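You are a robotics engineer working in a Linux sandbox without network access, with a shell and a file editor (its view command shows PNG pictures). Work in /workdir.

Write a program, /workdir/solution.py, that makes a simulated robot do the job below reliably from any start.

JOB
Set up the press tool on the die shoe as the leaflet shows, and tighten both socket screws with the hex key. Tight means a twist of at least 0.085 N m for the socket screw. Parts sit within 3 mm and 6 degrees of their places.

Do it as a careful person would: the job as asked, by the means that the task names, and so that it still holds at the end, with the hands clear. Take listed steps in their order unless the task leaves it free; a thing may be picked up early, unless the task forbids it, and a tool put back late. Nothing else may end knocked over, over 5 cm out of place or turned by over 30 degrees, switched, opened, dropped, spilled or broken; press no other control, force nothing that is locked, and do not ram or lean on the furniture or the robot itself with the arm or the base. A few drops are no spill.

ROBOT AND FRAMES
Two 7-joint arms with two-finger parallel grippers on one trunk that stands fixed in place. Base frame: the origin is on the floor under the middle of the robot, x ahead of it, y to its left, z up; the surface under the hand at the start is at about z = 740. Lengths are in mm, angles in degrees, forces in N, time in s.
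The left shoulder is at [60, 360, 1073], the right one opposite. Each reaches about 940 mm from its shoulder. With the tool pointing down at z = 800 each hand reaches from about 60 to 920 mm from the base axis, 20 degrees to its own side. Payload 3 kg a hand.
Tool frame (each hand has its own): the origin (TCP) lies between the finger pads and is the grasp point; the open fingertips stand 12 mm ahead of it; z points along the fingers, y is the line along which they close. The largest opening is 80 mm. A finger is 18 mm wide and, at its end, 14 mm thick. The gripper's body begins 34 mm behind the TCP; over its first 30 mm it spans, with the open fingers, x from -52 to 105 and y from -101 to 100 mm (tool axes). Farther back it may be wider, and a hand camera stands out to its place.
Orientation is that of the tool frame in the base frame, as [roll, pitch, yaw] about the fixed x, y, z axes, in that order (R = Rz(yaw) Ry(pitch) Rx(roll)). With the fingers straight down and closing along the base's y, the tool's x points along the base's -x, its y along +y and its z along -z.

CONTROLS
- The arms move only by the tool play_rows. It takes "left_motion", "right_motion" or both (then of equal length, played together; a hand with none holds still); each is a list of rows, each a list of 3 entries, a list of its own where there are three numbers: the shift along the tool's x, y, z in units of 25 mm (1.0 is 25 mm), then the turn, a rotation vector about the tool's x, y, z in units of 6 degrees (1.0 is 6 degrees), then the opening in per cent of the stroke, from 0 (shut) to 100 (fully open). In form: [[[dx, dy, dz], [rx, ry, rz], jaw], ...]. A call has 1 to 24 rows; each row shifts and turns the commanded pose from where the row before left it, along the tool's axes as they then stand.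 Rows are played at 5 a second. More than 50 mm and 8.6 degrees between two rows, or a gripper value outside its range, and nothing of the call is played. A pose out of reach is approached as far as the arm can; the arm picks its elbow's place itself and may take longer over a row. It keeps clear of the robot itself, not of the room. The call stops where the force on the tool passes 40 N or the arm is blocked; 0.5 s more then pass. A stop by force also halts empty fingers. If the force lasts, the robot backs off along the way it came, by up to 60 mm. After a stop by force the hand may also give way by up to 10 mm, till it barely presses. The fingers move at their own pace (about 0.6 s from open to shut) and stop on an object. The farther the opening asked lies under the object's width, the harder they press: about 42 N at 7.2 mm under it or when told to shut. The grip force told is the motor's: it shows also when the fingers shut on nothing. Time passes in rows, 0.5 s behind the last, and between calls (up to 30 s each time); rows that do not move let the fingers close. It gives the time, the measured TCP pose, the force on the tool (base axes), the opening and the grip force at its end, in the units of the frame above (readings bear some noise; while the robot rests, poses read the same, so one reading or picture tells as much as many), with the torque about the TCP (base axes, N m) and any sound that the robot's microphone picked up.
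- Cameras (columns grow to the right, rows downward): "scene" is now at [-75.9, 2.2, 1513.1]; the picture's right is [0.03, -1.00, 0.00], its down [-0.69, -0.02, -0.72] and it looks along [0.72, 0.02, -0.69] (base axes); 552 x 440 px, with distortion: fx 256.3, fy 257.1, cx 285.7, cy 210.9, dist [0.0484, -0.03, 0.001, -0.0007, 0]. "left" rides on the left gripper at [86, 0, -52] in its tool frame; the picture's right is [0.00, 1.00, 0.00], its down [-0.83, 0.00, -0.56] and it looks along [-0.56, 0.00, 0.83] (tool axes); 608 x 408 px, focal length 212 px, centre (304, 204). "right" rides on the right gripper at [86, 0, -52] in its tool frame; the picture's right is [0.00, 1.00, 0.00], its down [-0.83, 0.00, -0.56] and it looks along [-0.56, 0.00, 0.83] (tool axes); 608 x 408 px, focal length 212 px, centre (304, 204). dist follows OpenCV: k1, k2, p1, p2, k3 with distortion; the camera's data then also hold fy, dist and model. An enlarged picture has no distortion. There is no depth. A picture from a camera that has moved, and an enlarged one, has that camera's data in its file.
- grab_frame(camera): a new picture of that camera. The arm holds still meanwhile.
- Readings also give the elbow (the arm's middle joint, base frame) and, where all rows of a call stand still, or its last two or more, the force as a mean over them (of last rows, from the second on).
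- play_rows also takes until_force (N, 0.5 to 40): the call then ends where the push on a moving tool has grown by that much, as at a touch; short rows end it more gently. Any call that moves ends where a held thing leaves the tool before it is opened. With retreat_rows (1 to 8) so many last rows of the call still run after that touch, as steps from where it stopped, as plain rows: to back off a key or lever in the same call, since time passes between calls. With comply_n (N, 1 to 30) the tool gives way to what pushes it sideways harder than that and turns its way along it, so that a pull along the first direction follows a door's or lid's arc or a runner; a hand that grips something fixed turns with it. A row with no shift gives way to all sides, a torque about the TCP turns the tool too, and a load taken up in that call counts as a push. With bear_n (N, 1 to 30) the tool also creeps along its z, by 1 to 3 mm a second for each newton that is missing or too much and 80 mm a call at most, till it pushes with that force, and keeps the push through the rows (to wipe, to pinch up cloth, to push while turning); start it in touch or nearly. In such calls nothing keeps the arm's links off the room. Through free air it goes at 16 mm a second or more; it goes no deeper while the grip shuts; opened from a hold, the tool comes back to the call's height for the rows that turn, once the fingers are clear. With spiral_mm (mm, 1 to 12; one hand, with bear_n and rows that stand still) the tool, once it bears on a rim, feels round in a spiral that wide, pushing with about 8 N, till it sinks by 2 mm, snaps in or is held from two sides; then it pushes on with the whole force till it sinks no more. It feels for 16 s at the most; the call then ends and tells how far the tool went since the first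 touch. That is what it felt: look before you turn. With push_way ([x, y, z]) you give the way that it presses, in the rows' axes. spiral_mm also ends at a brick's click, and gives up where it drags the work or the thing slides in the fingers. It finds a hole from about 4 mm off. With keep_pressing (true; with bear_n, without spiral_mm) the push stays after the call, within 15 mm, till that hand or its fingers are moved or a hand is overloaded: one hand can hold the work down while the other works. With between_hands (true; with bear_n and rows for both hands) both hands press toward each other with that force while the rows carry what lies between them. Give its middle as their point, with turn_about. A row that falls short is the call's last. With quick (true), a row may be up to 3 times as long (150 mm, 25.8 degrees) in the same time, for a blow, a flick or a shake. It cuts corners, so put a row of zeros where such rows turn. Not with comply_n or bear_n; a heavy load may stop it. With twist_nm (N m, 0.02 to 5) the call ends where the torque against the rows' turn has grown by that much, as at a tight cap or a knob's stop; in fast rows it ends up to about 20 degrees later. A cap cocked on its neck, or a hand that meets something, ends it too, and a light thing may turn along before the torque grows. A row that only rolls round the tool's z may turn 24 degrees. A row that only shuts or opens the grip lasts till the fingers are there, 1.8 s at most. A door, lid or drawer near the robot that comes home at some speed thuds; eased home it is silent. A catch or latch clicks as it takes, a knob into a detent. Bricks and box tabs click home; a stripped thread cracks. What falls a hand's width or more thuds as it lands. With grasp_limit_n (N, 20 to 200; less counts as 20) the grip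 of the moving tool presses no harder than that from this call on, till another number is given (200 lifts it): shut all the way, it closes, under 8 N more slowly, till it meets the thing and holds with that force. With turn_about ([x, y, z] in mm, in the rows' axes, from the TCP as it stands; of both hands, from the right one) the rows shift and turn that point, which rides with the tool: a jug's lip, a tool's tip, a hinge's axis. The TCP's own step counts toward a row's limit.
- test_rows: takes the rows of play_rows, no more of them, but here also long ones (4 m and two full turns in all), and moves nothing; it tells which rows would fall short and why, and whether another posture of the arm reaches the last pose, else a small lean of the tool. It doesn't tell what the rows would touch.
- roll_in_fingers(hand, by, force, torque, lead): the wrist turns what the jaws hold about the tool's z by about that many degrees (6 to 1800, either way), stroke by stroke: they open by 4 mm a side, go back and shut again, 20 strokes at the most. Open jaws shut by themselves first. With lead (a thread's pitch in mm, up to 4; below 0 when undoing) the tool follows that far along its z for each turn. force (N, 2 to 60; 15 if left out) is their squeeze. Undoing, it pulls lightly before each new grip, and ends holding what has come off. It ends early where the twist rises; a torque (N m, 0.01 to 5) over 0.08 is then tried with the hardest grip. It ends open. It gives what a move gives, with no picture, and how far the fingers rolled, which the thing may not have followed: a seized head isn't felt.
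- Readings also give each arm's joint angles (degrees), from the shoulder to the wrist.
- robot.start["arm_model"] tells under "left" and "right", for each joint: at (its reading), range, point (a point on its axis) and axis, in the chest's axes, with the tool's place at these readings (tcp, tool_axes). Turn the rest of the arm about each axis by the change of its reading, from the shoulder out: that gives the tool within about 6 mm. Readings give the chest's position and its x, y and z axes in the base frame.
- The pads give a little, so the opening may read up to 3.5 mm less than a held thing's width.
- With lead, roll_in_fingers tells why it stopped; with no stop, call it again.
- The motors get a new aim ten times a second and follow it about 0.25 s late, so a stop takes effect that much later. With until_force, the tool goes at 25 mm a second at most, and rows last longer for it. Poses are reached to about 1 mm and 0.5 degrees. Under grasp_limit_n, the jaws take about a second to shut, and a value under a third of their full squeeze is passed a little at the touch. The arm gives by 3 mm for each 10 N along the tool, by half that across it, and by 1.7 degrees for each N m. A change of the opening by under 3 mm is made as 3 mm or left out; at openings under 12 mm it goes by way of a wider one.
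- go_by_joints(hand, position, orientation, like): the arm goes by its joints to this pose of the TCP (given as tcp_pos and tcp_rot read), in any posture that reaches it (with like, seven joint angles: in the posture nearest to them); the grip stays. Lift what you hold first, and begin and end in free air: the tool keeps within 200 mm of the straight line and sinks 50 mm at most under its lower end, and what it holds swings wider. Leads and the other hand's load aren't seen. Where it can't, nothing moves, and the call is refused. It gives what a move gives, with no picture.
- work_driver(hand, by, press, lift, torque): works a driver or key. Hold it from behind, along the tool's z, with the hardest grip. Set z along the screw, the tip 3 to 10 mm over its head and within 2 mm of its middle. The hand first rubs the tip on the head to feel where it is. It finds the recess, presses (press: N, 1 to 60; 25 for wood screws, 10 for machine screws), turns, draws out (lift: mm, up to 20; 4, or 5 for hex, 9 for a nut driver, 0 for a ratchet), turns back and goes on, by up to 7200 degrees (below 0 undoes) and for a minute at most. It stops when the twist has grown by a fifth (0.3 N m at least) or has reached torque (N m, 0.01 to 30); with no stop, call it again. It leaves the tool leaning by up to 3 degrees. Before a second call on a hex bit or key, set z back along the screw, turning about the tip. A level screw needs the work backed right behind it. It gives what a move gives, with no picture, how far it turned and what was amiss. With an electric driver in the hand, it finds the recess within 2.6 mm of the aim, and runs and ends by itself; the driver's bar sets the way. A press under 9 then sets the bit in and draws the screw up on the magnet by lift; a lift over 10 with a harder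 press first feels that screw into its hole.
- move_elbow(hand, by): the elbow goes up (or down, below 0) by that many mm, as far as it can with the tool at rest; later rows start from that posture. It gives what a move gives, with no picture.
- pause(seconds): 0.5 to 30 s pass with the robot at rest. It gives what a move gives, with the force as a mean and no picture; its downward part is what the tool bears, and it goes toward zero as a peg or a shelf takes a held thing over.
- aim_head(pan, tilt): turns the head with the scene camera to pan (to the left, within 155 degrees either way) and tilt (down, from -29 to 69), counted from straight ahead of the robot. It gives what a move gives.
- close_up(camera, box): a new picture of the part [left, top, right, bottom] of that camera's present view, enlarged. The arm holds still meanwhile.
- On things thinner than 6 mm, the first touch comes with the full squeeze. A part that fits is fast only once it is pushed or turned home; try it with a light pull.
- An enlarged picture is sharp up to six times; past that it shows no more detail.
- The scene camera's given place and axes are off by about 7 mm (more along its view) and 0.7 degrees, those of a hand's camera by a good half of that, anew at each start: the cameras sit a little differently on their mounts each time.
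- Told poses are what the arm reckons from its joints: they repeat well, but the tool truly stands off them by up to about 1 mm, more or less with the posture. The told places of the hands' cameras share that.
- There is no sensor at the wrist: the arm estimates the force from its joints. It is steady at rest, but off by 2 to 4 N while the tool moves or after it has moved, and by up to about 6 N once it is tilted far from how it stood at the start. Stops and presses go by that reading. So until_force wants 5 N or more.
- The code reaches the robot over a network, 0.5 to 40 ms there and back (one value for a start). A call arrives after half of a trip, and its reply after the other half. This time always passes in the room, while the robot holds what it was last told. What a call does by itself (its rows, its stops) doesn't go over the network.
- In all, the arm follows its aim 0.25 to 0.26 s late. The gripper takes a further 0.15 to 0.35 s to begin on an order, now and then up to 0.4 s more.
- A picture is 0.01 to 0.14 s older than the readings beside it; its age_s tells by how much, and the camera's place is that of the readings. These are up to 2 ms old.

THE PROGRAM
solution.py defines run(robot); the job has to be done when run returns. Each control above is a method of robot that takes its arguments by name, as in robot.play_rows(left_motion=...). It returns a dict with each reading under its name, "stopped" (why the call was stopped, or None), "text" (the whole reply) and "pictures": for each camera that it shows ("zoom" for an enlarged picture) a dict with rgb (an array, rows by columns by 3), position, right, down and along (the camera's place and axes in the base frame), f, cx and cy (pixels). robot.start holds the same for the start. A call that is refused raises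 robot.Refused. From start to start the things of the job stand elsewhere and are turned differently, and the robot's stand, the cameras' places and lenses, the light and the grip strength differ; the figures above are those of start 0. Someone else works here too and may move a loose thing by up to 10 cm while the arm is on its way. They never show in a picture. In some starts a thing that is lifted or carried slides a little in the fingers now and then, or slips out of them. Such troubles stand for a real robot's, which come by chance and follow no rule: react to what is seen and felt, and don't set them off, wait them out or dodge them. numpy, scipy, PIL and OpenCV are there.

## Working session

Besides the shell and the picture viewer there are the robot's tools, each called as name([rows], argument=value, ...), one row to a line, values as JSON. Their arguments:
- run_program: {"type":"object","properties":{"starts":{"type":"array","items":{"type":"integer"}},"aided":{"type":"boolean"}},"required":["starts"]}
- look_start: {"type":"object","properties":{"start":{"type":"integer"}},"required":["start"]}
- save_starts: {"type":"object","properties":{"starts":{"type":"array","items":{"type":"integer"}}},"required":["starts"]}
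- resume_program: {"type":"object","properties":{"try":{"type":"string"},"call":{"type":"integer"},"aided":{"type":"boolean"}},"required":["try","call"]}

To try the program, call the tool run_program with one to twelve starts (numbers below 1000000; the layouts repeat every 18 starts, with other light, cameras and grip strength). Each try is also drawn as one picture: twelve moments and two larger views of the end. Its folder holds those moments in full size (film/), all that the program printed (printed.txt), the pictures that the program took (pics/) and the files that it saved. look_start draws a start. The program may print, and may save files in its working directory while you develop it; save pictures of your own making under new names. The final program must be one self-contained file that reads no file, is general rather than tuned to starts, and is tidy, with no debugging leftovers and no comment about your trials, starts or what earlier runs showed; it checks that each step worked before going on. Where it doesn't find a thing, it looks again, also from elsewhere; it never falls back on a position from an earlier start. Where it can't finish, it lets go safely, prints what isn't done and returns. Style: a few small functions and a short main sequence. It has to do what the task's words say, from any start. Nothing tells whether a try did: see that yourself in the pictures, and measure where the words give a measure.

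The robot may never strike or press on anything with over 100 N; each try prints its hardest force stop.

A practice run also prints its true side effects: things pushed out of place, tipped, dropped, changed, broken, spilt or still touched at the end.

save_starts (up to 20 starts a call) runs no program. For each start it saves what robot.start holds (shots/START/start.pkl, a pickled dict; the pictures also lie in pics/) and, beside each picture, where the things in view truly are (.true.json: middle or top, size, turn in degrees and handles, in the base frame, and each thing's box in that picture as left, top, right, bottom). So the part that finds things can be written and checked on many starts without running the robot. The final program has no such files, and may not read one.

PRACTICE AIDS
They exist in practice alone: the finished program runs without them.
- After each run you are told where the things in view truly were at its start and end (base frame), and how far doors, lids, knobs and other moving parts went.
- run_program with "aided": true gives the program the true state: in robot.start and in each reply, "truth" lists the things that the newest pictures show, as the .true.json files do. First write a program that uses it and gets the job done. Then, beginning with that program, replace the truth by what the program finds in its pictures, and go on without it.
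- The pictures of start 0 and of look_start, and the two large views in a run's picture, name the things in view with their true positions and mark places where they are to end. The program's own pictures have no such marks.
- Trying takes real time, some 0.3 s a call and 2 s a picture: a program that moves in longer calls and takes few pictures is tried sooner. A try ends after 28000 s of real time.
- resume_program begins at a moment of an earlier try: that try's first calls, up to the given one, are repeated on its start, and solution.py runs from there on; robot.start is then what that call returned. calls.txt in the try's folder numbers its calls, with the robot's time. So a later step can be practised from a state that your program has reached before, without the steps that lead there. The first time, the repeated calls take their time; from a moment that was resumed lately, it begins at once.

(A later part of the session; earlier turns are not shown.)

View /tmp/m.png

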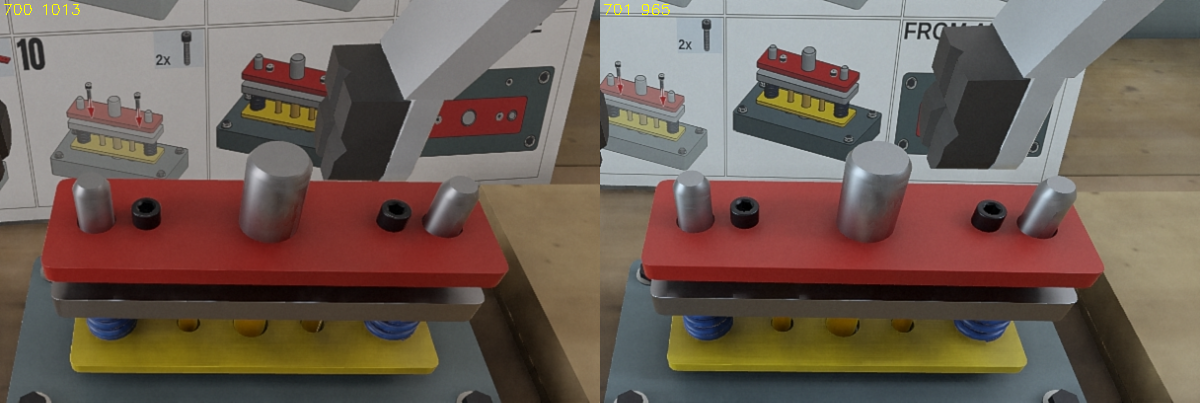

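View /workdir/runs/063_start700/film.png

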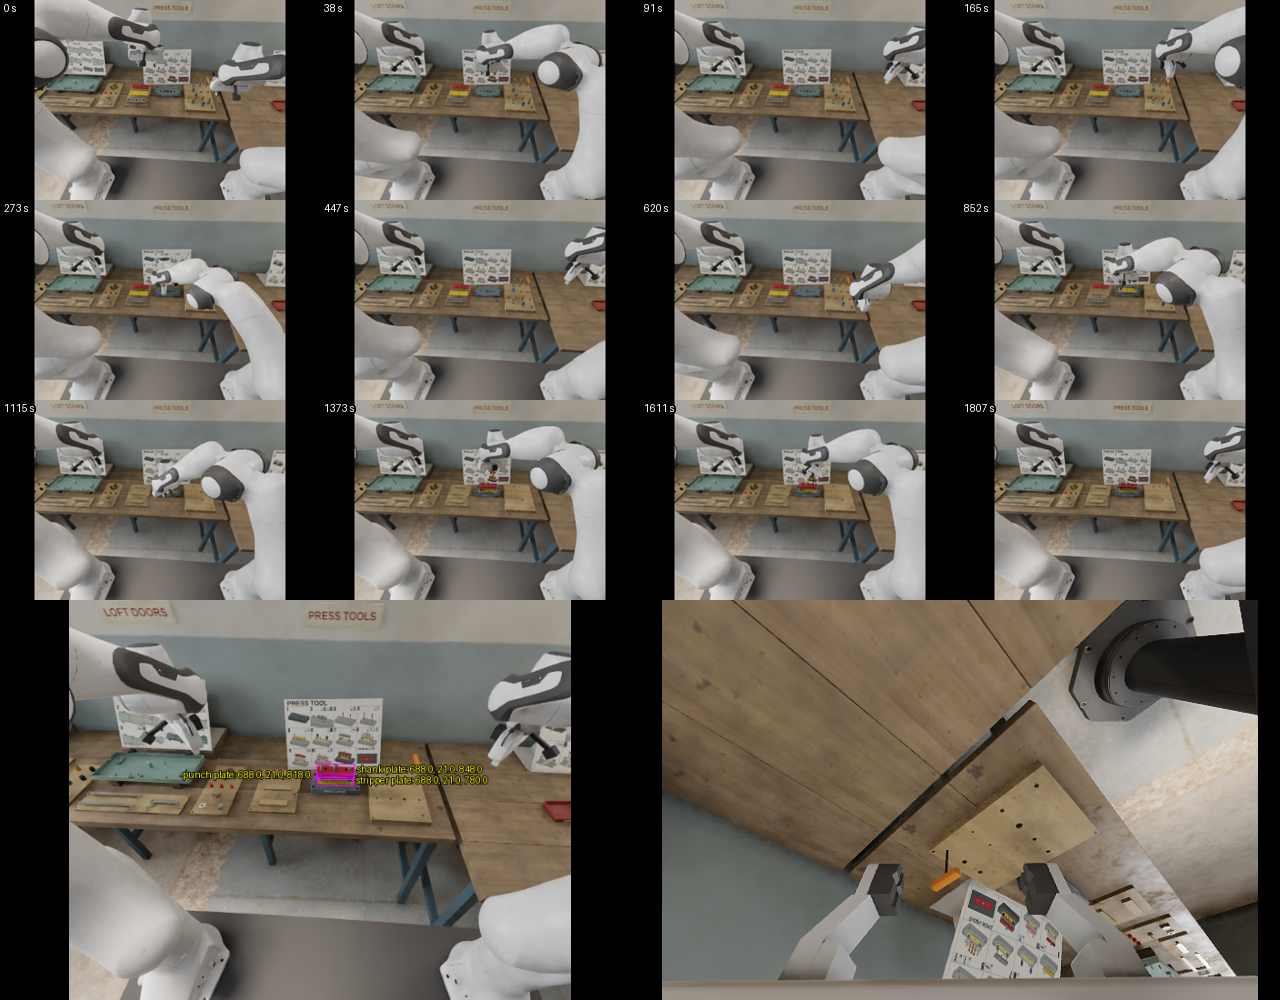

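run_program(starts=[702,703,704,705,706,707,708,709,710,711])

```text
start 702: the program ran to its end; ended at 1938 s after 1108 calls; force stops 0; side effects: none; picture: runs/064_start702/film.png
truly, at the start (base frame, mm): large die button middle [724.0, -150.0, 778.0], turned 85.0 degrees; large punch middle [611.0, -208.0, 771.0], turned -90.0 degrees; small die button middle [526.0, -164.0, 778.0], turned -114.0 degrees; small punch middle [611.0, -98.0, 771.0], turned -90.0 degrees; small die button middle [565.0, -189.0, 778.0], turned -142.0 degrees; small punch middle [611.0, -153.0, 771.0], turned -90.0 degrees; guide pillar middle [767.0, -153.0, 800.0], turned -90.0 degrees; gauge pin middle [533.0, -263.0, 764.0], turned -90.0 degrees; die spring middle [722.0, -85.0, 781.0], turned -91.0 degrees; guide pillar middle [767.0, -208.0, 800.0], turned -90.0 degrees; gauge pin middle [611.0, -263.0, 764.0], turned -90.0 degrees; die spring middle [659.0, -125.0, 781.0], turned -60.0 degrees; stripper plate middle [653.0, 310.0, 764.0], turned -90.0 degrees; punch plate middle [568.0, 310.0, 767.0], turned -90.0 degrees; shank plate middle [738.0, 310.0, 778.0], turned -90.0 degrees; socket screw middle [689.0, -208.0, 766.0], turned -90.0 degrees
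truly, at the end (base frame, mm): large die button middle [688.0, 70.0, 766.0], turned 24.0 degrees; large punch middle [687.0, 71.0, 806.0], turned -90.0 degrees; small punch middle [687.0, 44.0, 806.0], turned -92.0 degrees; small punch middle [688.0, 97.0, 806.0], turned -91.0 degrees; guide pillar middle [688.0, 128.0, 800.0], turned -90.0 degrees; die spring middle [687.0, 13.0, 798.0], turned -79.0 degrees; guide pillar middle [687.0, 12.0, 800.0], turned -79.0 degrees; die spring middle [688.0, 129.0, 798.0], turned -65.0 degrees; stripper plate middle [688.0, 70.0, 780.0], turned -90.0 degrees; punch plate middle [687.0, 70.0, 818.0], turned -91.0 degrees; shank plate middle [687.0, 71.0, 848.0], turned -91.0 degrees; socket screw middle [688.0, 111.0, 830.0], turned 134.0 degrees; socket screw middle [687.0, 29.0, 830.0], turned 67.0 degrees; spindle washer middle [538.0, 510.0, 763.0], turned -90.0 degrees; wing nut middle [593.0, 545.0, 762.0], turned -90.0 degrees; pin cap middle [648.0, 502.0, 758.0], turned -90.0 degrees
shank plate: it slipped out of the fingers; looking again
shank plate: the shank plate does not go in; looking again
shank plate: it slipped out of the fingers; looking again
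The press tool is set up and both screws are tight.

start 703: the program ran to its end; ended at 1437 s after 811 calls; force stops 0; side effects: none; picture: runs/064_start703/film.png
truly, at the start (base frame, mm): large die button middle [703.0, -201.0, 778.0], turned -107.0 degrees; large punch middle [611.0, -258.0, 771.0], turned -90.0 degrees; small die button middle [659.0, -207.0, 778.0], turned 1.0 degrees; small punch middle [611.0, -148.0, 771.0], turned -90.0 degrees; small die button middle [520.0, -241.0, 778.0], turned -94.0 degrees; small punch middle [611.0, -203.0, 771.0], turned -90.0 degrees; guide pillar middle [767.0, -203.0, 800.0], turned -90.0 degrees; gauge pin middle [533.0, -313.0, 764.0], turned -90.0 degrees; die spring middle [543.0, -190.0, 781.0], turned -88.0 degrees; guide pillar middle [767.0, -258.0, 800.0], turned -90.0 degrees; gauge pin middle [611.0, -313.0, 764.0], turned -90.0 degrees; die spring middle [651.0, -282.0, 781.0], turned 3.0 degrees; stripper plate middle [653.0, 260.0, 764.0], turned -90.0 degrees; punch plate middle [568.0, 260.0, 767.0], turned -90.0 degrees; shank plate middle [738.0, 260.0, 778.0], turned -90.0 degrees; socket screw middle [689.0, -258.0, 766.0], turned -90.0 degrees
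truly, at the end (base frame, mm): large die button middle [688.0, 20.0, 766.0], turned -16.0 degrees; large punch middle [688.0, 21.0, 806.0], turned -90.0 degrees; small die button middle [688.0, 46.0, 766.0], turned 39.0 degrees; small punch middle [688.0, -5.0, 806.0], turned -91.0 degrees; small die button middle [688.0, -6.0, 766.0], turned -95.0 degrees; small punch middle [689.0, 47.0, 806.0], turned -91.0 degrees; guide pillar middle [689.0, 78.0, 800.0], turned -89.0 degrees; die spring middle [688.0, -38.0, 798.0], turned -88.0 degrees; guide pillar middle [688.0, -38.0, 800.0], turned -85.0 degrees; gauge pin middle [728.0, 65.0, 773.0], turned 180.0 degrees; die spring middle [688.0, 79.0, 798.0], turned -4.0 degrees; stripper plate middle [688.0, 21.0, 780.0], turned -91.0 degrees; punch plate middle [689.0, 21.0, 818.0], turned -91.0 degrees; shank plate middle [688.0, 20.0, 848.0], turned -91.0 degrees; socket screw middle [688.0, -20.0, 830.0], turned -108.0 degrees; socket screw middle [689.0, 62.0, 830.0], turned 154.0 degrees
The press tool is set up and both screws are tight.

start 704: the program ran to its end; ended at 1590 s after 887 calls; force stops 0; side effects: none; picture: runs/064_start704/film.png
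truly, at the start (base frame, mm): large die button middle [597.0, -157.0, 778.0], turned -66.0 degrees; large punch middle [661.0, -258.0, 771.0], turned -90.0 degrees; small die button middle [702.0, -276.0, 778.0], turned -172.0 degrees; small punch middle [661.0, -148.0, 771.0], turned -90.0 degrees; small die button middle [589.0, -236.0, 778.0], turned 174.0 degrees; small punch middle [661.0, -203.0, 771.0], turned -90.0 degrees; guide pillar middle [817.0, -203.0, 800.0], turned -90.0 degrees; gauge pin middle [583.0, -313.0, 764.0], turned -90.0 degrees; die spring middle [697.0, -157.0, 781.0], turned -97.0 degrees; guide pillar middle [817.0, -258.0, 800.0], turned -90.0 degrees; gauge pin middle [661.0, -313.0, 764.0], turned -90.0 degrees; die spring middle [702.0, -229.0, 781.0], turned 21.0 degrees; stripper plate middle [703.0, 260.0, 764.0], turned -90.0 degrees; punch plate middle [618.0, 260.0, 767.0], turned -90.0 degrees; shank plate middle [788.0, 260.0, 778.0], turned -90.0 degrees; socket screw middle [739.0, -258.0, 766.0], turned -90.0 degrees
truly, at the end (base frame, mm): large die button middle [738.0, 20.0, 766.0], turned -69.0 degrees; large punch middle [738.0, 21.0, 806.0], turned -91.0 degrees; small die button middle [738.0, 47.0, 766.0], turned 174.0 degrees; small punch middle [738.0, -5.0, 806.0], turned -75.0 degrees; small die button middle [738.0, -6.0, 766.0], turned 87.0 degrees; small punch middle [739.0, 47.0, 806.0], turned -91.0 degrees; guide pillar middle [737.0, -38.0, 800.0], turned -80.0 degrees; die spring middle [738.0, -38.0, 798.0], turned -122.0 degrees; guide pillar middle [739.0, 78.0, 800.0], turned -79.0 degrees; gauge pin middle [778.0, -25.0, 773.0], turned -180.0 degrees; die spring middle [739.0, 78.0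, 798.0], turned 22.0 degrees; stripper plate middle [738.0, 21.0, 780.0], turned -91.0 degrees; punch plate middle [738.0, 21.0, 818.0], turned -92.0 degrees; shank plate middle [739.0, 20.0, 848.0], turned -92.0 degrees; socket screw middle [737.0, -20.0, 830.0], turned -159.0 degrees; socket screw middle [739.0, 62.0, 830.0], turned 173.0 degrees
gauge pin: it slipped out of the fingers; looking again
The press tool is set up and both screws are tight.

start 705: the program ran to its end; ended at 2288 s after 1186 calls; force stops 0; side effects: none; picture: runs/064_start705/film.png
truly, at the start (base frame, mm): large die button middle [622.0, -315.0, 778.0], turned -25.0 degrees; large punch middle [661.0, -308.0, 771.0], turned -90.0 degrees; small die button middle [728.0, -195.0, 778.0], turned -3.0 degrees; small punch middle [661.0, -198.0, 771.0], turned -90.0 degrees; small die button middle [767.0, -230.0, 778.0], turned -115.0 degrees; small punch middle [661.0, -253.0, 771.0], turned -90.0 degrees; guide pillar middle [817.0, -253.0, 800.0], turned -90.0 degrees; gauge pin middle [583.0, -363.0, 764.0], turned -90.0 degrees; die spring middle [706.0, -268.0, 781.0], turned 18.0 degrees; guide pillar middle [817.0, -308.0, 800.0], turned -90.0 degrees; gauge pin middle [661.0, -363.0, 764.0], turned -90.0 degrees; die spring middle [778.0, -290.0, 781.0], turned -177.0 degrees; stripper plate middle [703.0, 210.0, 764.0], turned -90.0 degrees; punch plate middle [618.0, 210.0, 767.0], turned -90.0 degrees; shank plate middle [788.0, 210.0, 778.0], turned -90.0 degrees; t-handle hex key middle [817.0, -363.0, 796.0], turned 0.0 degrees
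truly, at the end (base frame, mm): large die button middle [738.0, -30.0, 766.0], turned 11.0 degrees; large punch middle [738.0, -30.0, 806.0], turned -91.0 degrees; small die button middle [738.0, -4.0, 766.0], turned -101.0 degrees; small punch middle [738.0, -56.0, 806.0], turned -90.0 degrees; small die button middle [738.0, -56.0, 766.0], turned 156.0 degrees; small punch middle [738.0, -4.0, 806.0], turned -91.0 degrees; guide pillar middle [738.0, -88.0, 800.0], turned -89.0 degrees; gauge pin middle [778.0, 15.0, 773.0], turned -180.0 degrees; die spring middle [739.0, 28.0, 798.0], turned 20.0 degrees; guide pillar middle [738.0, 28.0, 800.0], turned -90.0 degrees; gauge pin middle [778.0, -75.0, 773.0], turned -180.0 degrees; die spring middle [738.0, -88.0, 798.0], turned -158.0 degrees; stripper plate middle [738.0, -30.0, 780.0], turned -90.0 degrees; punch plate middle [738.0, -30.0, 818.0], turned -91.0 degrees; shank plate middle [738.0, -30.0, 848.0], turned -90.0 degrees; socket screw middle [738.0, -71.0, 833.0], turned 9.0 degrees
Not finished: the screws did not get tight. Steps left: tighten the screws.

start 706: the program ran to its end; ended at 1615 s after 898 calls; force stops 0; side effects: none; picture: runs/064_start706/film.png
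truly, at the start (base frame, mm): large die button middle [444.0, -333.0, 778.0], turned -13.0 degrees; large punch middle [511.0, -358.0, 771.0], turned -90.0 degrees; small die button middle [584.0, -241.0, 778.0], turned 180.0 degrees; small punch middle [511.0, -248.0, 771.0], turned -90.0 degrees; small die button middle [550.0, -386.0, 778.0], turned -50.0 degrees; small punch middle [511.0, -303.0, 771.0], turned -90.0 degrees; guide pillar middle [667.0, -303.0, 800.0], turned -90.0 degrees; gauge pin middle [433.0, -413.0, 764.0], turned -90.0 degrees; die spring middle [630.0, -267.0, 781.0], turned 94.0 degrees; guide pillar middle [667.0, -358.0, 800.0], turned -90.0 degrees; gauge pin middle [511.0, -413.0, 764.0], turned -90.0 degrees; die spring middle [622.0, -361.0, 781.0], turned 95.0 degrees; stripper plate middle [553.0, 160.0, 764.0], turned -90.0 degrees; punch plate middle [468.0, 160.0, 767.0], turned -90.0 degrees; shank plate middle [638.0, 160.0, 778.0], turned -90.0 degrees; socket screw middle [589.0, -358.0, 766.0], turned -90.0 degrees
truly, at the end (base frame, mm): large die button middle [588.0, -80.0, 766.0], turned -14.0 degrees; large punch middle [588.0, -79.0, 806.0], turned -93.0 degrees; small die button middle [588.0, -106.0, 766.0], turned 179.0 degrees; small punch middle [587.0, -106.0, 806.0], turned -102.0 degrees; small die button middle [588.0, -54.0, 766.0], turned -116.0 degrees; small punch middle [588.0, -53.0, 806.0], turned -102.0 degrees; guide pillar middle [589.0, -22.0, 800.0], turned -95.0 degrees; gauge pin middle [628.0, -125.0, 773.0], turned 180.0 degrees; die spring middle [587.0, -138.0, 798.0], turned 93.0 degrees; guide pillar middle [587.0, -138.0, 800.0], turned -79.0 degrees; gauge pin middle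 [628.0, -35.0, 773.0], turned 180.0 degrees; die spring middle [589.0, -22.0, 798.0], turned 95.0 degrees; stripper plate middle [588.0, -80.0, 780.0], turned -91.0 degrees; punch plate middle [588.0, -80.0, 818.0], turned -92.0 degrees; shank plate middle [588.0, -80.0, 848.0], turned -92.0 degrees; socket screw middle [587.0, -120.0, 830.0], turned -161.0 degrees
socket screw: it slipped out of the fingers; looking again
The press tool is set up and both screws are tight.

start 707: the program ran to its end; ended at 1584 s after 890 calls; force stops 0; side effects: none; picture: runs/064_start707/film.png
truly, at the start (base frame, mm): large die button middle [716.0, -260.0, 778.0], turned 93.0 degrees; large punch middle [611.0, -308.0, 771.0], turned -90.0 degrees; small die button middle [646.0, -354.0, 778.0], turned 31.0 degrees; small punch middle [611.0, -198.0, 771.0], turned -90.0 degrees; small die button middle [565.0, -235.0, 778.0], turned 45.0 degrees; small punch middle [611.0, -253.0, 771.0], turned -90.0 degrees; guide pillar middle [767.0, -253.0, 800.0], turned -90.0 degrees; gauge pin middle [533.0, -363.0, 764.0], turned -90.0 degrees; die spring middle [755.0, -209.0, 781.0], turned -129.0 degrees; guide pillar middle [767.0, -308.0, 800.0], turned -90.0 degrees; gauge pin middle [611.0, -363.0, 764.0], turned -90.0 degrees; die spring middle [663.0, -207.0, 781.0], turned 84.0 degrees; stripper plate middle [653.0, 210.0, 764.0], turned -90.0 degrees; punch plate middle [568.0, 210.0, 767.0], turned -90.0 degrees; shank plate middle [738.0, 210.0, 778.0], turned -90.0 degrees; socket screw middle [689.0, -308.0, 766.0], turned -90.0 degrees
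truly, at the end (base frame, mm): large die button middle [688.0, -30.0, 766.0], turned 22.0 degrees; large punch middle [688.0, -29.0, 806.0], turned -92.0 degrees; small die button middle [688.0, -4.0, 766.0], turned -18.0 degrees; small punch middle [688.0, -56.0, 806.0], turned -91.0 degrees; small die button middle [688.0, -56.0, 766.0], turned 45.0 degrees; small punch middle [689.0, -4.0, 806.0], turned -93.0 degrees; guide pillar middle [689.0, 28.0, 800.0], turned -89.0 degrees; gauge pin middle [728.0, 15.0, 773.0], turned 179.0 degrees; die spring middle [689.0, 28.0, 798.0], turned -125.0 degrees; guide pillar middle [687.0, -88.0, 800.0], turned -96.0 degrees; gauge pin middle [728.0, -75.0, 773.0], turned 180.0 degrees; die spring middle [688.0, -88.0, 798.0], turned 113.0 degrees; stripper plate middle [688.0, -30.0, 781.0], turned -90.0 degrees; punch plate middle [688.0, -29.0, 818.0], turned -91.0 degrees; shank plate middle [688.0, -30.0, 848.0], turned -92.0 degrees; socket screw middle [687.0, -70.0, 830.0], turned -138.0 degrees
socket screw: it slipped out of the fingers; looking again
The press tool is set up and both screws are tight.

start 708: the program ran to its end; ended at 1432 s after 808 calls; force stops 0; side effects: none; picture: runs/064_start708/film.png
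truly, at the start (base frame, mm): large die button middle [589.0, -265.0, 778.0], turned -166.0 degrees; large punch middle [661.0, -258.0, 771.0], turned -90.0 degrees; small die button middle [782.0, -163.0, 778.0], turned -42.0 degrees; small punch middle [661.0, -148.0, 771.0], turned -90.0 degrees; small die button middle [620.0, -214.0, 778.0], turned -34.0 degrees; small punch middle [661.0, -203.0, 771.0], turned -90.0 degrees; guide pillar middle [817.0, -203.0, 800.0], turned -90.0 degrees; gauge pin middle [583.0, -313.0, 764.0], turned -90.0 degrees; die spring middle [731.0, -222.0, 781.0], turned 96.0 degrees; guide pillar middle [817.0, -258.0, 800.0], turned -90.0 degrees; gauge pin middle [661.0, -313.0, 764.0], turned -90.0 degrees; die spring middle [587.0, -157.0, 781.0], turned -75.0 degrees; stripper plate middle [703.0, 260.0, 764.0], turned -90.0 degrees; punch plate middle [618.0, 260.0, 767.0], turned -90.0 degrees; shank plate middle [788.0, 260.0, 778.0], turned -90.0 degrees; socket screw middle [739.0, -258.0, 766.0], turned -90.0 degrees
truly, at the end (base frame, mm): large die button middle [738.0, 20.0, 766.0], turned -166.0 degrees; large punch middle [738.0, 20.0, 806.0], turned -92.0 degrees; small die button middle [738.0, -6.0, 766.0], turned -42.0 degrees; small punch middle [737.0, -6.0, 806.0], turned -92.0 degrees; small die button middle [738.0, 46.0, 766.0], turned -14.0 degrees; small punch middle [739.0, 46.0, 806.0], turned -92.0 degrees; guide pillar middle [737.0, -38.0, 800.0], turned -89.0 degrees; die spring middle [739.0, 79.0, 798.0], turned 96.0 degrees; guide pillar middle [739.0, 78.0, 800.0], turned -101.0 degrees; gauge pin middle [778.0, 65.0, 773.0], turned -89.0 degrees; die spring middle [738.0, -38.0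, 798.0], turned -75.0 degrees; stripper plate middle [738.0, 20.0, 780.0], turned -91.0 degrees; punch plate middle [738.0, 20.0, 818.0], turned -91.0 degrees; shank plate middle [738.0, 20.0, 848.0], turned -92.0 degrees; socket screw middle [739.0, 61.0, 830.0], turned -119.0 degrees; socket screw middle [737.0, -21.0, 830.0], turned 141.0 degrees
The press tool is set up and both screws are tight.

start 709: the program ran to its end; ended at 1786 s after 1054 calls; force stops 0; side effects: none; picture: runs/064_start709/film.png
truly, at the start (base frame, mm): large die button middle [768.0, -167.0, 778.0], turned -31.0 degrees; large punch middle [661.0, -258.0, 771.0], turned -90.0 degrees; small die button middle [699.0, -179.0, 778.0], turned -143.0 degrees; small punch middle [661.0, -148.0, 771.0], turned -90.0 degrees; small die button middle [587.0, -152.0, 778.0], turned -56.0 degrees; small punch middle [661.0, -203.0, 771.0], turned -90.0 degrees; guide pillar middle [817.0, -203.0, 800.0], turned -90.0 degrees; gauge pin middle [583.0, -313.0, 764.0], turned -90.0 degrees; die spring middle [775.0, -269.0, 781.0], turned 18.0 degrees; guide pillar middle [817.0, -258.0, 800.0], turned -90.0 degrees; gauge pin middle [661.0, -313.0, 764.0], turned -90.0 degrees; die spring middle [845.0, -130.0, 781.0], turned -32.0 degrees; stripper plate middle [703.0, 260.0, 764.0], turned -90.0 degrees; punch plate middle [618.0, 260.0, 767.0], turned -90.0 degrees; shank plate middle [788.0, 260.0, 778.0], turned -90.0 degrees; socket screw middle [739.0, -258.0, 766.0], turned -90.0 degrees
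truly, at the end (base frame, mm): large die button middle [738.0, 20.0, 766.0], turned -43.0 degrees; large punch middle [738.0, 20.0, 806.0], turned -91.0 degrees; small die button middle [738.0, -6.0, 766.0], turned -140.0 degrees; small punch middle [737.0, -5.0, 806.0], turned -91.0 degrees; small die button middle [738.0, 46.0, 766.0], turned -56.0 degrees; small punch middle [739.0, 46.0, 806.0], turned 55.0 degrees; guide pillar middle [737.0, -38.0, 800.0], turned -91.0 degrees; die spring middle [738.0, 78.0, 798.0], turned 21.0 degrees; guide pillar middle [739.0, 78.0, 800.0], turned -90.0 degrees; die spring middle [737.0, -37.0, 798.0], turned 53.0 degrees; stripper plate middle [738.0, 20.0, 780.0], turned -90.0 degrees; punch plate middle [738.0, 20.0, 818.0], turned -91.0 degrees; shank plate middle [738.0, 21.0, 848.0], turned -91.0 degrees; socket screw middle [737.0, -21.0, 830.0], turned -137.0 degrees; socket screw middle [739.0, 61.0, 830.0], turned 122.0 degrees; spindle washer middle [588.0, 460.0, 763.0], turned -90.0 degrees
small punch: it slipped out of the fingers; looking again
small punch: it slipped out of the fingers; looking again
shank plate: it slipped out of the fingers; looking again
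shank plate: the shank plate does not go in; looking again
The press tool is set up and both screws are tight.

start 710: the program ran to its end; ended at 1425 s after 792 calls; force stops 0; side effects: none; picture: runs/064_start710/film.png
truly, at the start (base frame, mm): large die button middle [679.0, -222.0, 778.0], turned 167.0 degrees; large punch middle [611.0, -258.0, 771.0], turned -90.0 degrees; small die button middle [570.0, -200.0, 778.0], turned 40.0 degrees; small punch middle [611.0, -148.0, 771.0], turned -90.0 degrees; small die button middle [532.0, -156.0, 778.0], turned 143.0 degrees; small punch middle [611.0, -203.0, 771.0], turned -90.0 degrees; guide pillar middle [767.0, -203.0, 800.0], turned -90.0 degrees; gauge pin middle [533.0, -313.0, 764.0], turned -90.0 degrees; die spring middle [668.0, -173.0, 781.0], turned 178.0 degrees; guide pillar middle [767.0, -258.0, 800.0], turned -90.0 degrees; gauge pin middle [611.0, -313.0, 764.0], turned -90.0 degrees; die spring middle [536.0, -267.0, 781.0], turned 140.0 degrees; stripper plate middle [653.0, 260.0, 764.0], turned -90.0 degrees; punch plate middle [568.0, 260.0, 767.0], turned -90.0 degrees; shank plate middle [738.0, 260.0, 778.0], turned -90.0 degrees; socket screw middle [689.0, -258.0, 766.0], turned -90.0 degrees
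truly, at the end (base frame, mm): large die button middle [688.0, 20.0, 766.0], turned -77.0 degrees; large punch middle [688.0, 21.0, 806.0], turned -91.0 degrees; small die button middle [688.0, 46.0, 766.0], turned 74.0 degrees; small punch middle [688.0, -5.0, 806.0], turned -91.0 degrees; small die button middle [688.0, -6.0, 766.0], turned 140.0 degrees; small punch middle [689.0, 47.0, 806.0], turned -91.0 degrees; guide pillar middle [689.0, 78.0, 800.0], turned -90.0 degrees; die spring middle [687.0, -37.0, 798.0], turned 177.0 degrees; guide pillar middle [687.0, -38.0, 800.0], turned -95.0 degrees; die spring middle [688.0, 78.0, 798.0], turned 141.0 degrees; stripper plate middle [688.0, 20.0, 780.0], turned -90.0 degrees; punch plate middle [688.0, 21.0, 818.0], turned -91.0 degrees; shank plate middle [687.0, 21.0, 848.0], turned -91.0 degrees; socket screw middle [689.0, 62.0, 830.0], turned -161.0 degrees; socket screw middle [687.0, -20.0, 830.0], turned -131.0 degrees; spindle washer middle [538.0, 460.0, 763.0], turned -90.0 degrees
small die button: the fingers did not get the small die button; looking again
The press tool is set up and both screws are tight.

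start 711: the program ran to its end; ended at 1595 s after 880 calls; force stops 0; side effects: none; picture: runs/064_start711/film.png
truly, at the start (base frame, mm): large die button middle [469.0, -263.0, 778.0], turned 180.0 degrees; large punch middle [561.0, -358.0, 771.0], turned -90.0 degrees; small die button middle [658.0, -258.0, 778.0], turned 126.0 degrees; small punch middle [561.0, -248.0, 771.0], turned -90.0 degrees; small die button middle [515.0, -280.0, 778.0], turned -20.0 degrees; small punch middle [561.0, -303.0, 771.0], turned -90.0 degrees; guide pillar middle [717.0, -303.0, 800.0], turned -90.0 degrees; gauge pin middle [483.0, -413.0, 764.0], turned -90.0 degrees; die spring middle [657.0, -298.0, 781.0], turned -169.0 degrees; guide pillar middle [717.0, -358.0, 800.0], turned -90.0 degrees; gauge pin middle [561.0, -413.0, 764.0], turned -90.0 degrees; die spring middle [499.0, -367.0, 781.0], turned -168.0 degrees; stripper plate middle [603.0, 160.0, 764.0], turned -90.0 degrees; punch plate middle [518.0, 160.0, 767.0], turned -90.0 degrees; shank plate middle [688.0, 160.0, 778.0], turned -90.0 degrees; socket screw middle [639.0, -358.0, 766.0], turned -90.0 degrees
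truly, at the end (base frame, mm): large die button middle [638.0, -80.0, 766.0], turned 179.0 degrees; large punch middle [638.0, -79.0, 806.0], turned -87.0 degrees; small die button middle [638.0, -106.0, 766.0], turned 130.0 degrees; small punch middle [638.0, -53.0, 806.0], turned -91.0 degrees; small die button middle [638.0, -54.0, 766.0], turned -15.0 degrees; small punch middle [638.0, -105.0, 806.0], turned -80.0 degrees; guide pillar middle [637.0, -138.0, 800.0], turned -92.0 degrees; gauge pin middle [678.0, -35.0, 773.0], turned 179.0 degrees; die spring middle [638.0, -138.0, 798.0], turned -171.0 degrees; guide pillar middle [639.0, -22.0, 800.0], turned -80.0 degrees; gauge pin middle [678.0, -125.0, 773.0], turned 170.0 degrees; die spring middle [639.0, -22.0, 798.0], turned -169.0 degrees; stripper plate middle [638.0, -79.0, 780.0], turned -91.0 degrees; punch plate middle [638.0, -79.0, 818.0], turned -91.0 degrees; shank plate middle [637.0, -80.0, 848.0], turned -91.0 degrees; socket screw middle [639.0, -38.0, 830.0], turned -173.0 degrees
small die button: it slipped out of the fingers; looking again
large die button: it slipped out of the fingers; looking again
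gauge pin: it slipped out of the fingers; looking again
The press tool is set up and both screws are tight.
```

```bash
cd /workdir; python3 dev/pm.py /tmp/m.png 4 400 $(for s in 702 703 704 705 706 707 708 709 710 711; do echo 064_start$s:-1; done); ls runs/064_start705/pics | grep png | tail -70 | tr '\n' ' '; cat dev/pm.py
```

```text
546_zoom.png 548_zoom.png 557_zoom.png 559_zoom.png 561_zoom.png 564_zoom.png 571_zoom.png 573_zoom.png 581_zoom.png 583_zoom.png 585_zoom.png 589_zoom.png 596_zoom.png 598_zoom.png 608_zoom.png 610_zoom.png 615_zoom.png 619_zoom.png 628_zoom.png 636_zoom.png 638_zoom.png 643_zoom.png 645_zoom.png 647_zoom.png 649_zoom.png 651_zoom.png 654_zoom.png 663_zoom.png 665_zoom.png 679_zoom.png 681_zoom.png 684_zoom.png 687_zoom.png 695_zoom.png 697_zoom.png 720_zoom.png 722_zoom.png 724_zoom.png 729_zoom.png 739_zoom.png 749_zoom.png 759_zoom.png 766_zoom.png 777_zoom.png 785_zoom.png 793_zoom.png 802_zoom.png 811_zoom.png 818_zoom.png 826_zoom.png 835_zoom.png 845_zoom.png 854_zoom.png 862_zoom.png 871_zoom.png 880_zoom.png 888_zoom.png 896_zoom.png 905_zoom.png 913_zoom.png 922_zoom.png 930_zoom.png 937_zoom.png 946_zoom.png 954_zoom.png 962_zoom.png 970_zoom.png 978_zoom.png 987_zoom.png 995_zoom.png # pm.py out cols w run:idx ... (idx = position in the sorted zoom list, negative from the end)
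import sys,glob,cv2,numpy as np,os
def zooms(run): return sorted(glob.glob(f'/workdir/runs/{run}/pics/*_zoom.png'),key=lambda p:int(os.path.basename(p).split('_')[0]))
if __name__=='__main__':
    out,cols,w=sys.argv[1],int(sys.argv[2]),int(sys.argv[3]); ims=[]
    for a in sys.argv[4:]:
        run,i=a.split(':'); p=zooms(run)[int(i)]; im=cv2.rotate(cv2.imread(p),cv2.ROTATE_180); s=min(w/im.shape[1],w*1.2/im.shape[0]); im=cv2.resize(im,None,fx=s,fy=s,interpolation=cv2.INTER_AREA)
        cv2.putText(im,run[9:]+' '+os.path.basename(p)[:-9],(2,14),0,.5,(0,255,255),1); ims.append(im)
    h=max(i.shape[0] for i in ims); M=np.zeros((h*-(-len(ims)//cols),w*cols,3),np.uint8)
    for k,im in enumerate(ims): M[k//cols*h:k//cols*h+im.shape[0],k%cols*w:k%cols*w+im.shape[1]]=im
    cv2.imwrite(out,M)
```

View /tmp/m.png

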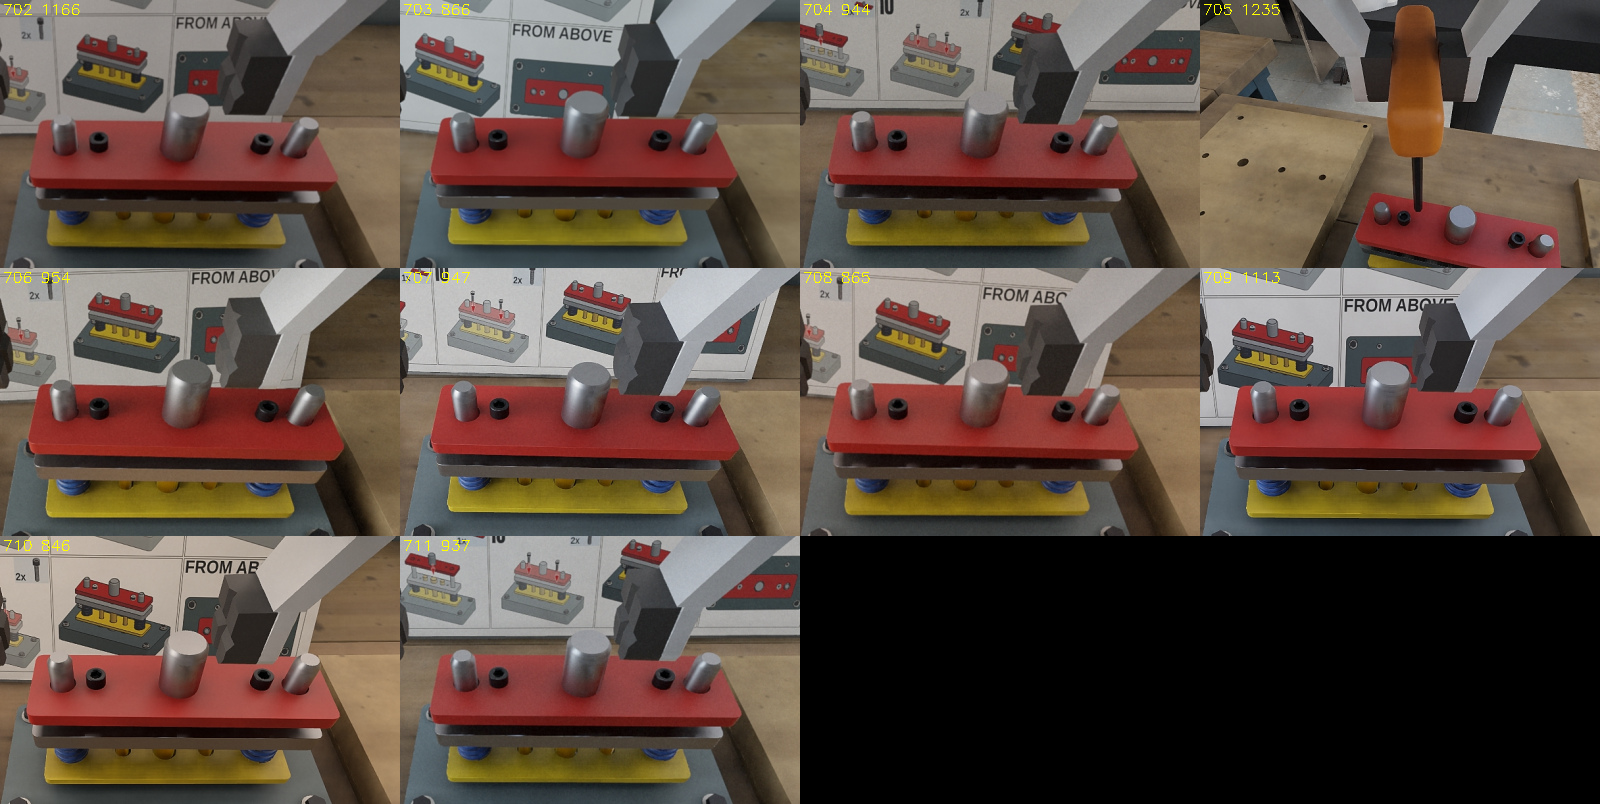

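```bash
cd /workdir; python3 - <<'E'
import re
L=[l.split() for l in open('runs/064_start705/calls.txt')]
L=[(int(l[0]),float(l[1]),l[3]) for l in L if l[0].isdigit()]
row=[]
for i,(n,t,c) in enumerate(L):
    if n<660: continue
    if c=='close_up': print(' '.join(row)); row=[str(n)+':']
    else: row.append('%.1f'%(t-L[i-1][1]))
print(' '.join(row))
E
python3 dev/pm.py /tmp/m.png 5 320 $(for i in 60 57 54 51 48 45 42 39 36 30 24 18 12 6 2; do echo 064_start705:-$i; done); grep -n "stroke\|binds" runs/060_start616/printed.txt | cut -c1-140 | head -60
```

```text
1.3 1.3 0.9 1.4 1.5 2.5 1.1 1.1 1.1 3.5
670: 1.2
672: 3.3
674: 0.9 1.1 0.9 1.1
679: 1.5 2.7 1.3 1.8 5.3 2.3 0.9 0.9
688: 1.1 1.2 3.9 1.1 5.7 1.1 1.5 5.4 3.3
698: 1.0 1.3 2.9 0.9 4.3 1.2 1.7 5.3 3.5
708: 1.0 1.4 1.1 1.1 1.5 1.4
715: 1.0 1.4 2.7 0.9 5.5 1.1 1.7 5.3 3.5
725: 1.0 1.4 4.5 1.1 1.7 5.4 3.5
733: 1.0 1.4 4.5 1.1 1.5 5.3 3.5
741: 1.1 1.2 4.5 1.1 1.6 5.3 3.5
749: 1.0 1.5 4.5 1.2 1.5 0.9 5.3 3.5
758: 1.0 1.4 1.3 1.1 1.5 1.5
765: 1.1 1.4 5.0 1.1 1.5 5.3 3.5
773: 1.0 0.9 1.4 4.5 1.1 1.7 5.4 3.7
782: 1.0 0.9 1.5 4.6 1.1 1.7 5.3 3.5
791: 1.0 1.5 4.5 1.1 1.6 0.9 5.3 3.5
800: 1.0 1.5 4.6 1.1 1.5 5.3 3.5
808: 1.0 1.5 4.9 1.1 1.7 5.3 3.5
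816: 1.0 0.9 1.5 5.0 1.1 1.5 5.3 3.6
825: 1.1 1.4 4.7 1.1 1.7 5.4 3.5
833: 1.0 1.4 4.9 1.1 1.7 5.3 3.5
841: 1.1 1.4 4.5 1.1 1.5 5.3 3.5
849: 1.0 1.4 4.5 1.1 1.7 5.4 3.7
857: 1.0 1.5 4.5 1.1 1.5 5.3 3.5 1.0
866: 1.0 1.4 4.6 1.1 1.5 5.3 3.3
874: 1.0 1.5 1.3 1.2 1.5 1.7
881: 1.0 1.5 4.8 1.2 1.5 5.3 2.1
889: 1.0 1.5 5.7 1.1 1.5 5.3 3.8
897: 1.0 1.4 4.6 1.1 1.5 5.3 3.5
905: 1.0 1.6 5.7 1.1 1.5 5.3 3.5
913: 1.0 1.5 4.5 1.1 1.5 5.4 3.5
921: 1.0 1.5 4.9 1.1 1.6 5.3 3.5
929: 1.0 1.4 4.5 1.1 1.8 5.3 3.5
937: 1.0 1.4 4.6 1.1 1.5 5.3 3.5
945: 1.0 1.5 4.5 1.1 1.5 5.4 3.5
953: 1.0 1.3 5.0 1.1 1.5 5.4 3.5
961: 1.0 1.5 4.9 1.1 1.6 5.3 3.5
969: 1.0 1.5 4.9 1.1 1.5 5.4 3.5 0.9
978: 1.0 1.5 4.5 1.1 1.5 5.3 3.5
986: 1.1 1.3 4.5 1.1 1.8 5.3 3.5
994: 1.0 1.6 6.1 1.1 1.5 5.3 3.5
1002: 1.1 1.4 4.5 1.2 1.7 5.3 3.5
1010: 1.0 1.4 4.5 1.1 1.5 5.3 3.5
1018: 1.1 1.3 4.5 1.1 1.6 5.3 3.7
1026: 1.0 1.6 5.3 1.1 1.5 5.3 3.8
1034: 1.0 0.9 1.5 5.5 1.1 1.5 5.3 3.5
1043: 1.0 1.5 4.6 1.1 1.5 5.3 3.5
1051: 1.0 1.6 5.3 1.2 1.7 5.3 3.5
1059: 1.0 1.4 4.7 1.1 1.5 5.4 3.5
1067: 1.0 1.4 4.5 1.1 1.5 5.3 3.5
1075: 1.1 1.4 4.5 1.1 1.5 5.3 3.5
1083: 1.1 1.4 4.5 1.1 1.5 5.3 3.5
1091: 1.0 1.4 4.5 1.1 1.5 5.4 3.5
1099: 1.0 1.4 4.5 1.1 1.5 5.3 3.6
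1107: 1.1 1.5 5.7 1.1 1.5 5.3 3.5
1115: 1.1 1.5 5.3 1.1 1.5 5.4 3.5
1123: 1.0 1.5 4.5 1.1 1.5 5.3 3.5 0.9
1132: 1.0 1.4 4.6 1.1 1.6 5.3 3.5
1140: 1.0 1.5 4.5 1.1 1.5 5.3 3.5
1148: 1.1 1.5 5.2 1.2 1.5 5.3 1.9
1156: 1.0 1.4 5.3 1.1 1.6 5.3 3.5
1164: 1.0 1.5 4.5 1.1 1.5 5.3 3.5
1172: 1.1 1.5 4.5 1.1 1.6 1.5 5.3 1.9 1.1 0.9 0.9 1.1 3.7 0.9
```

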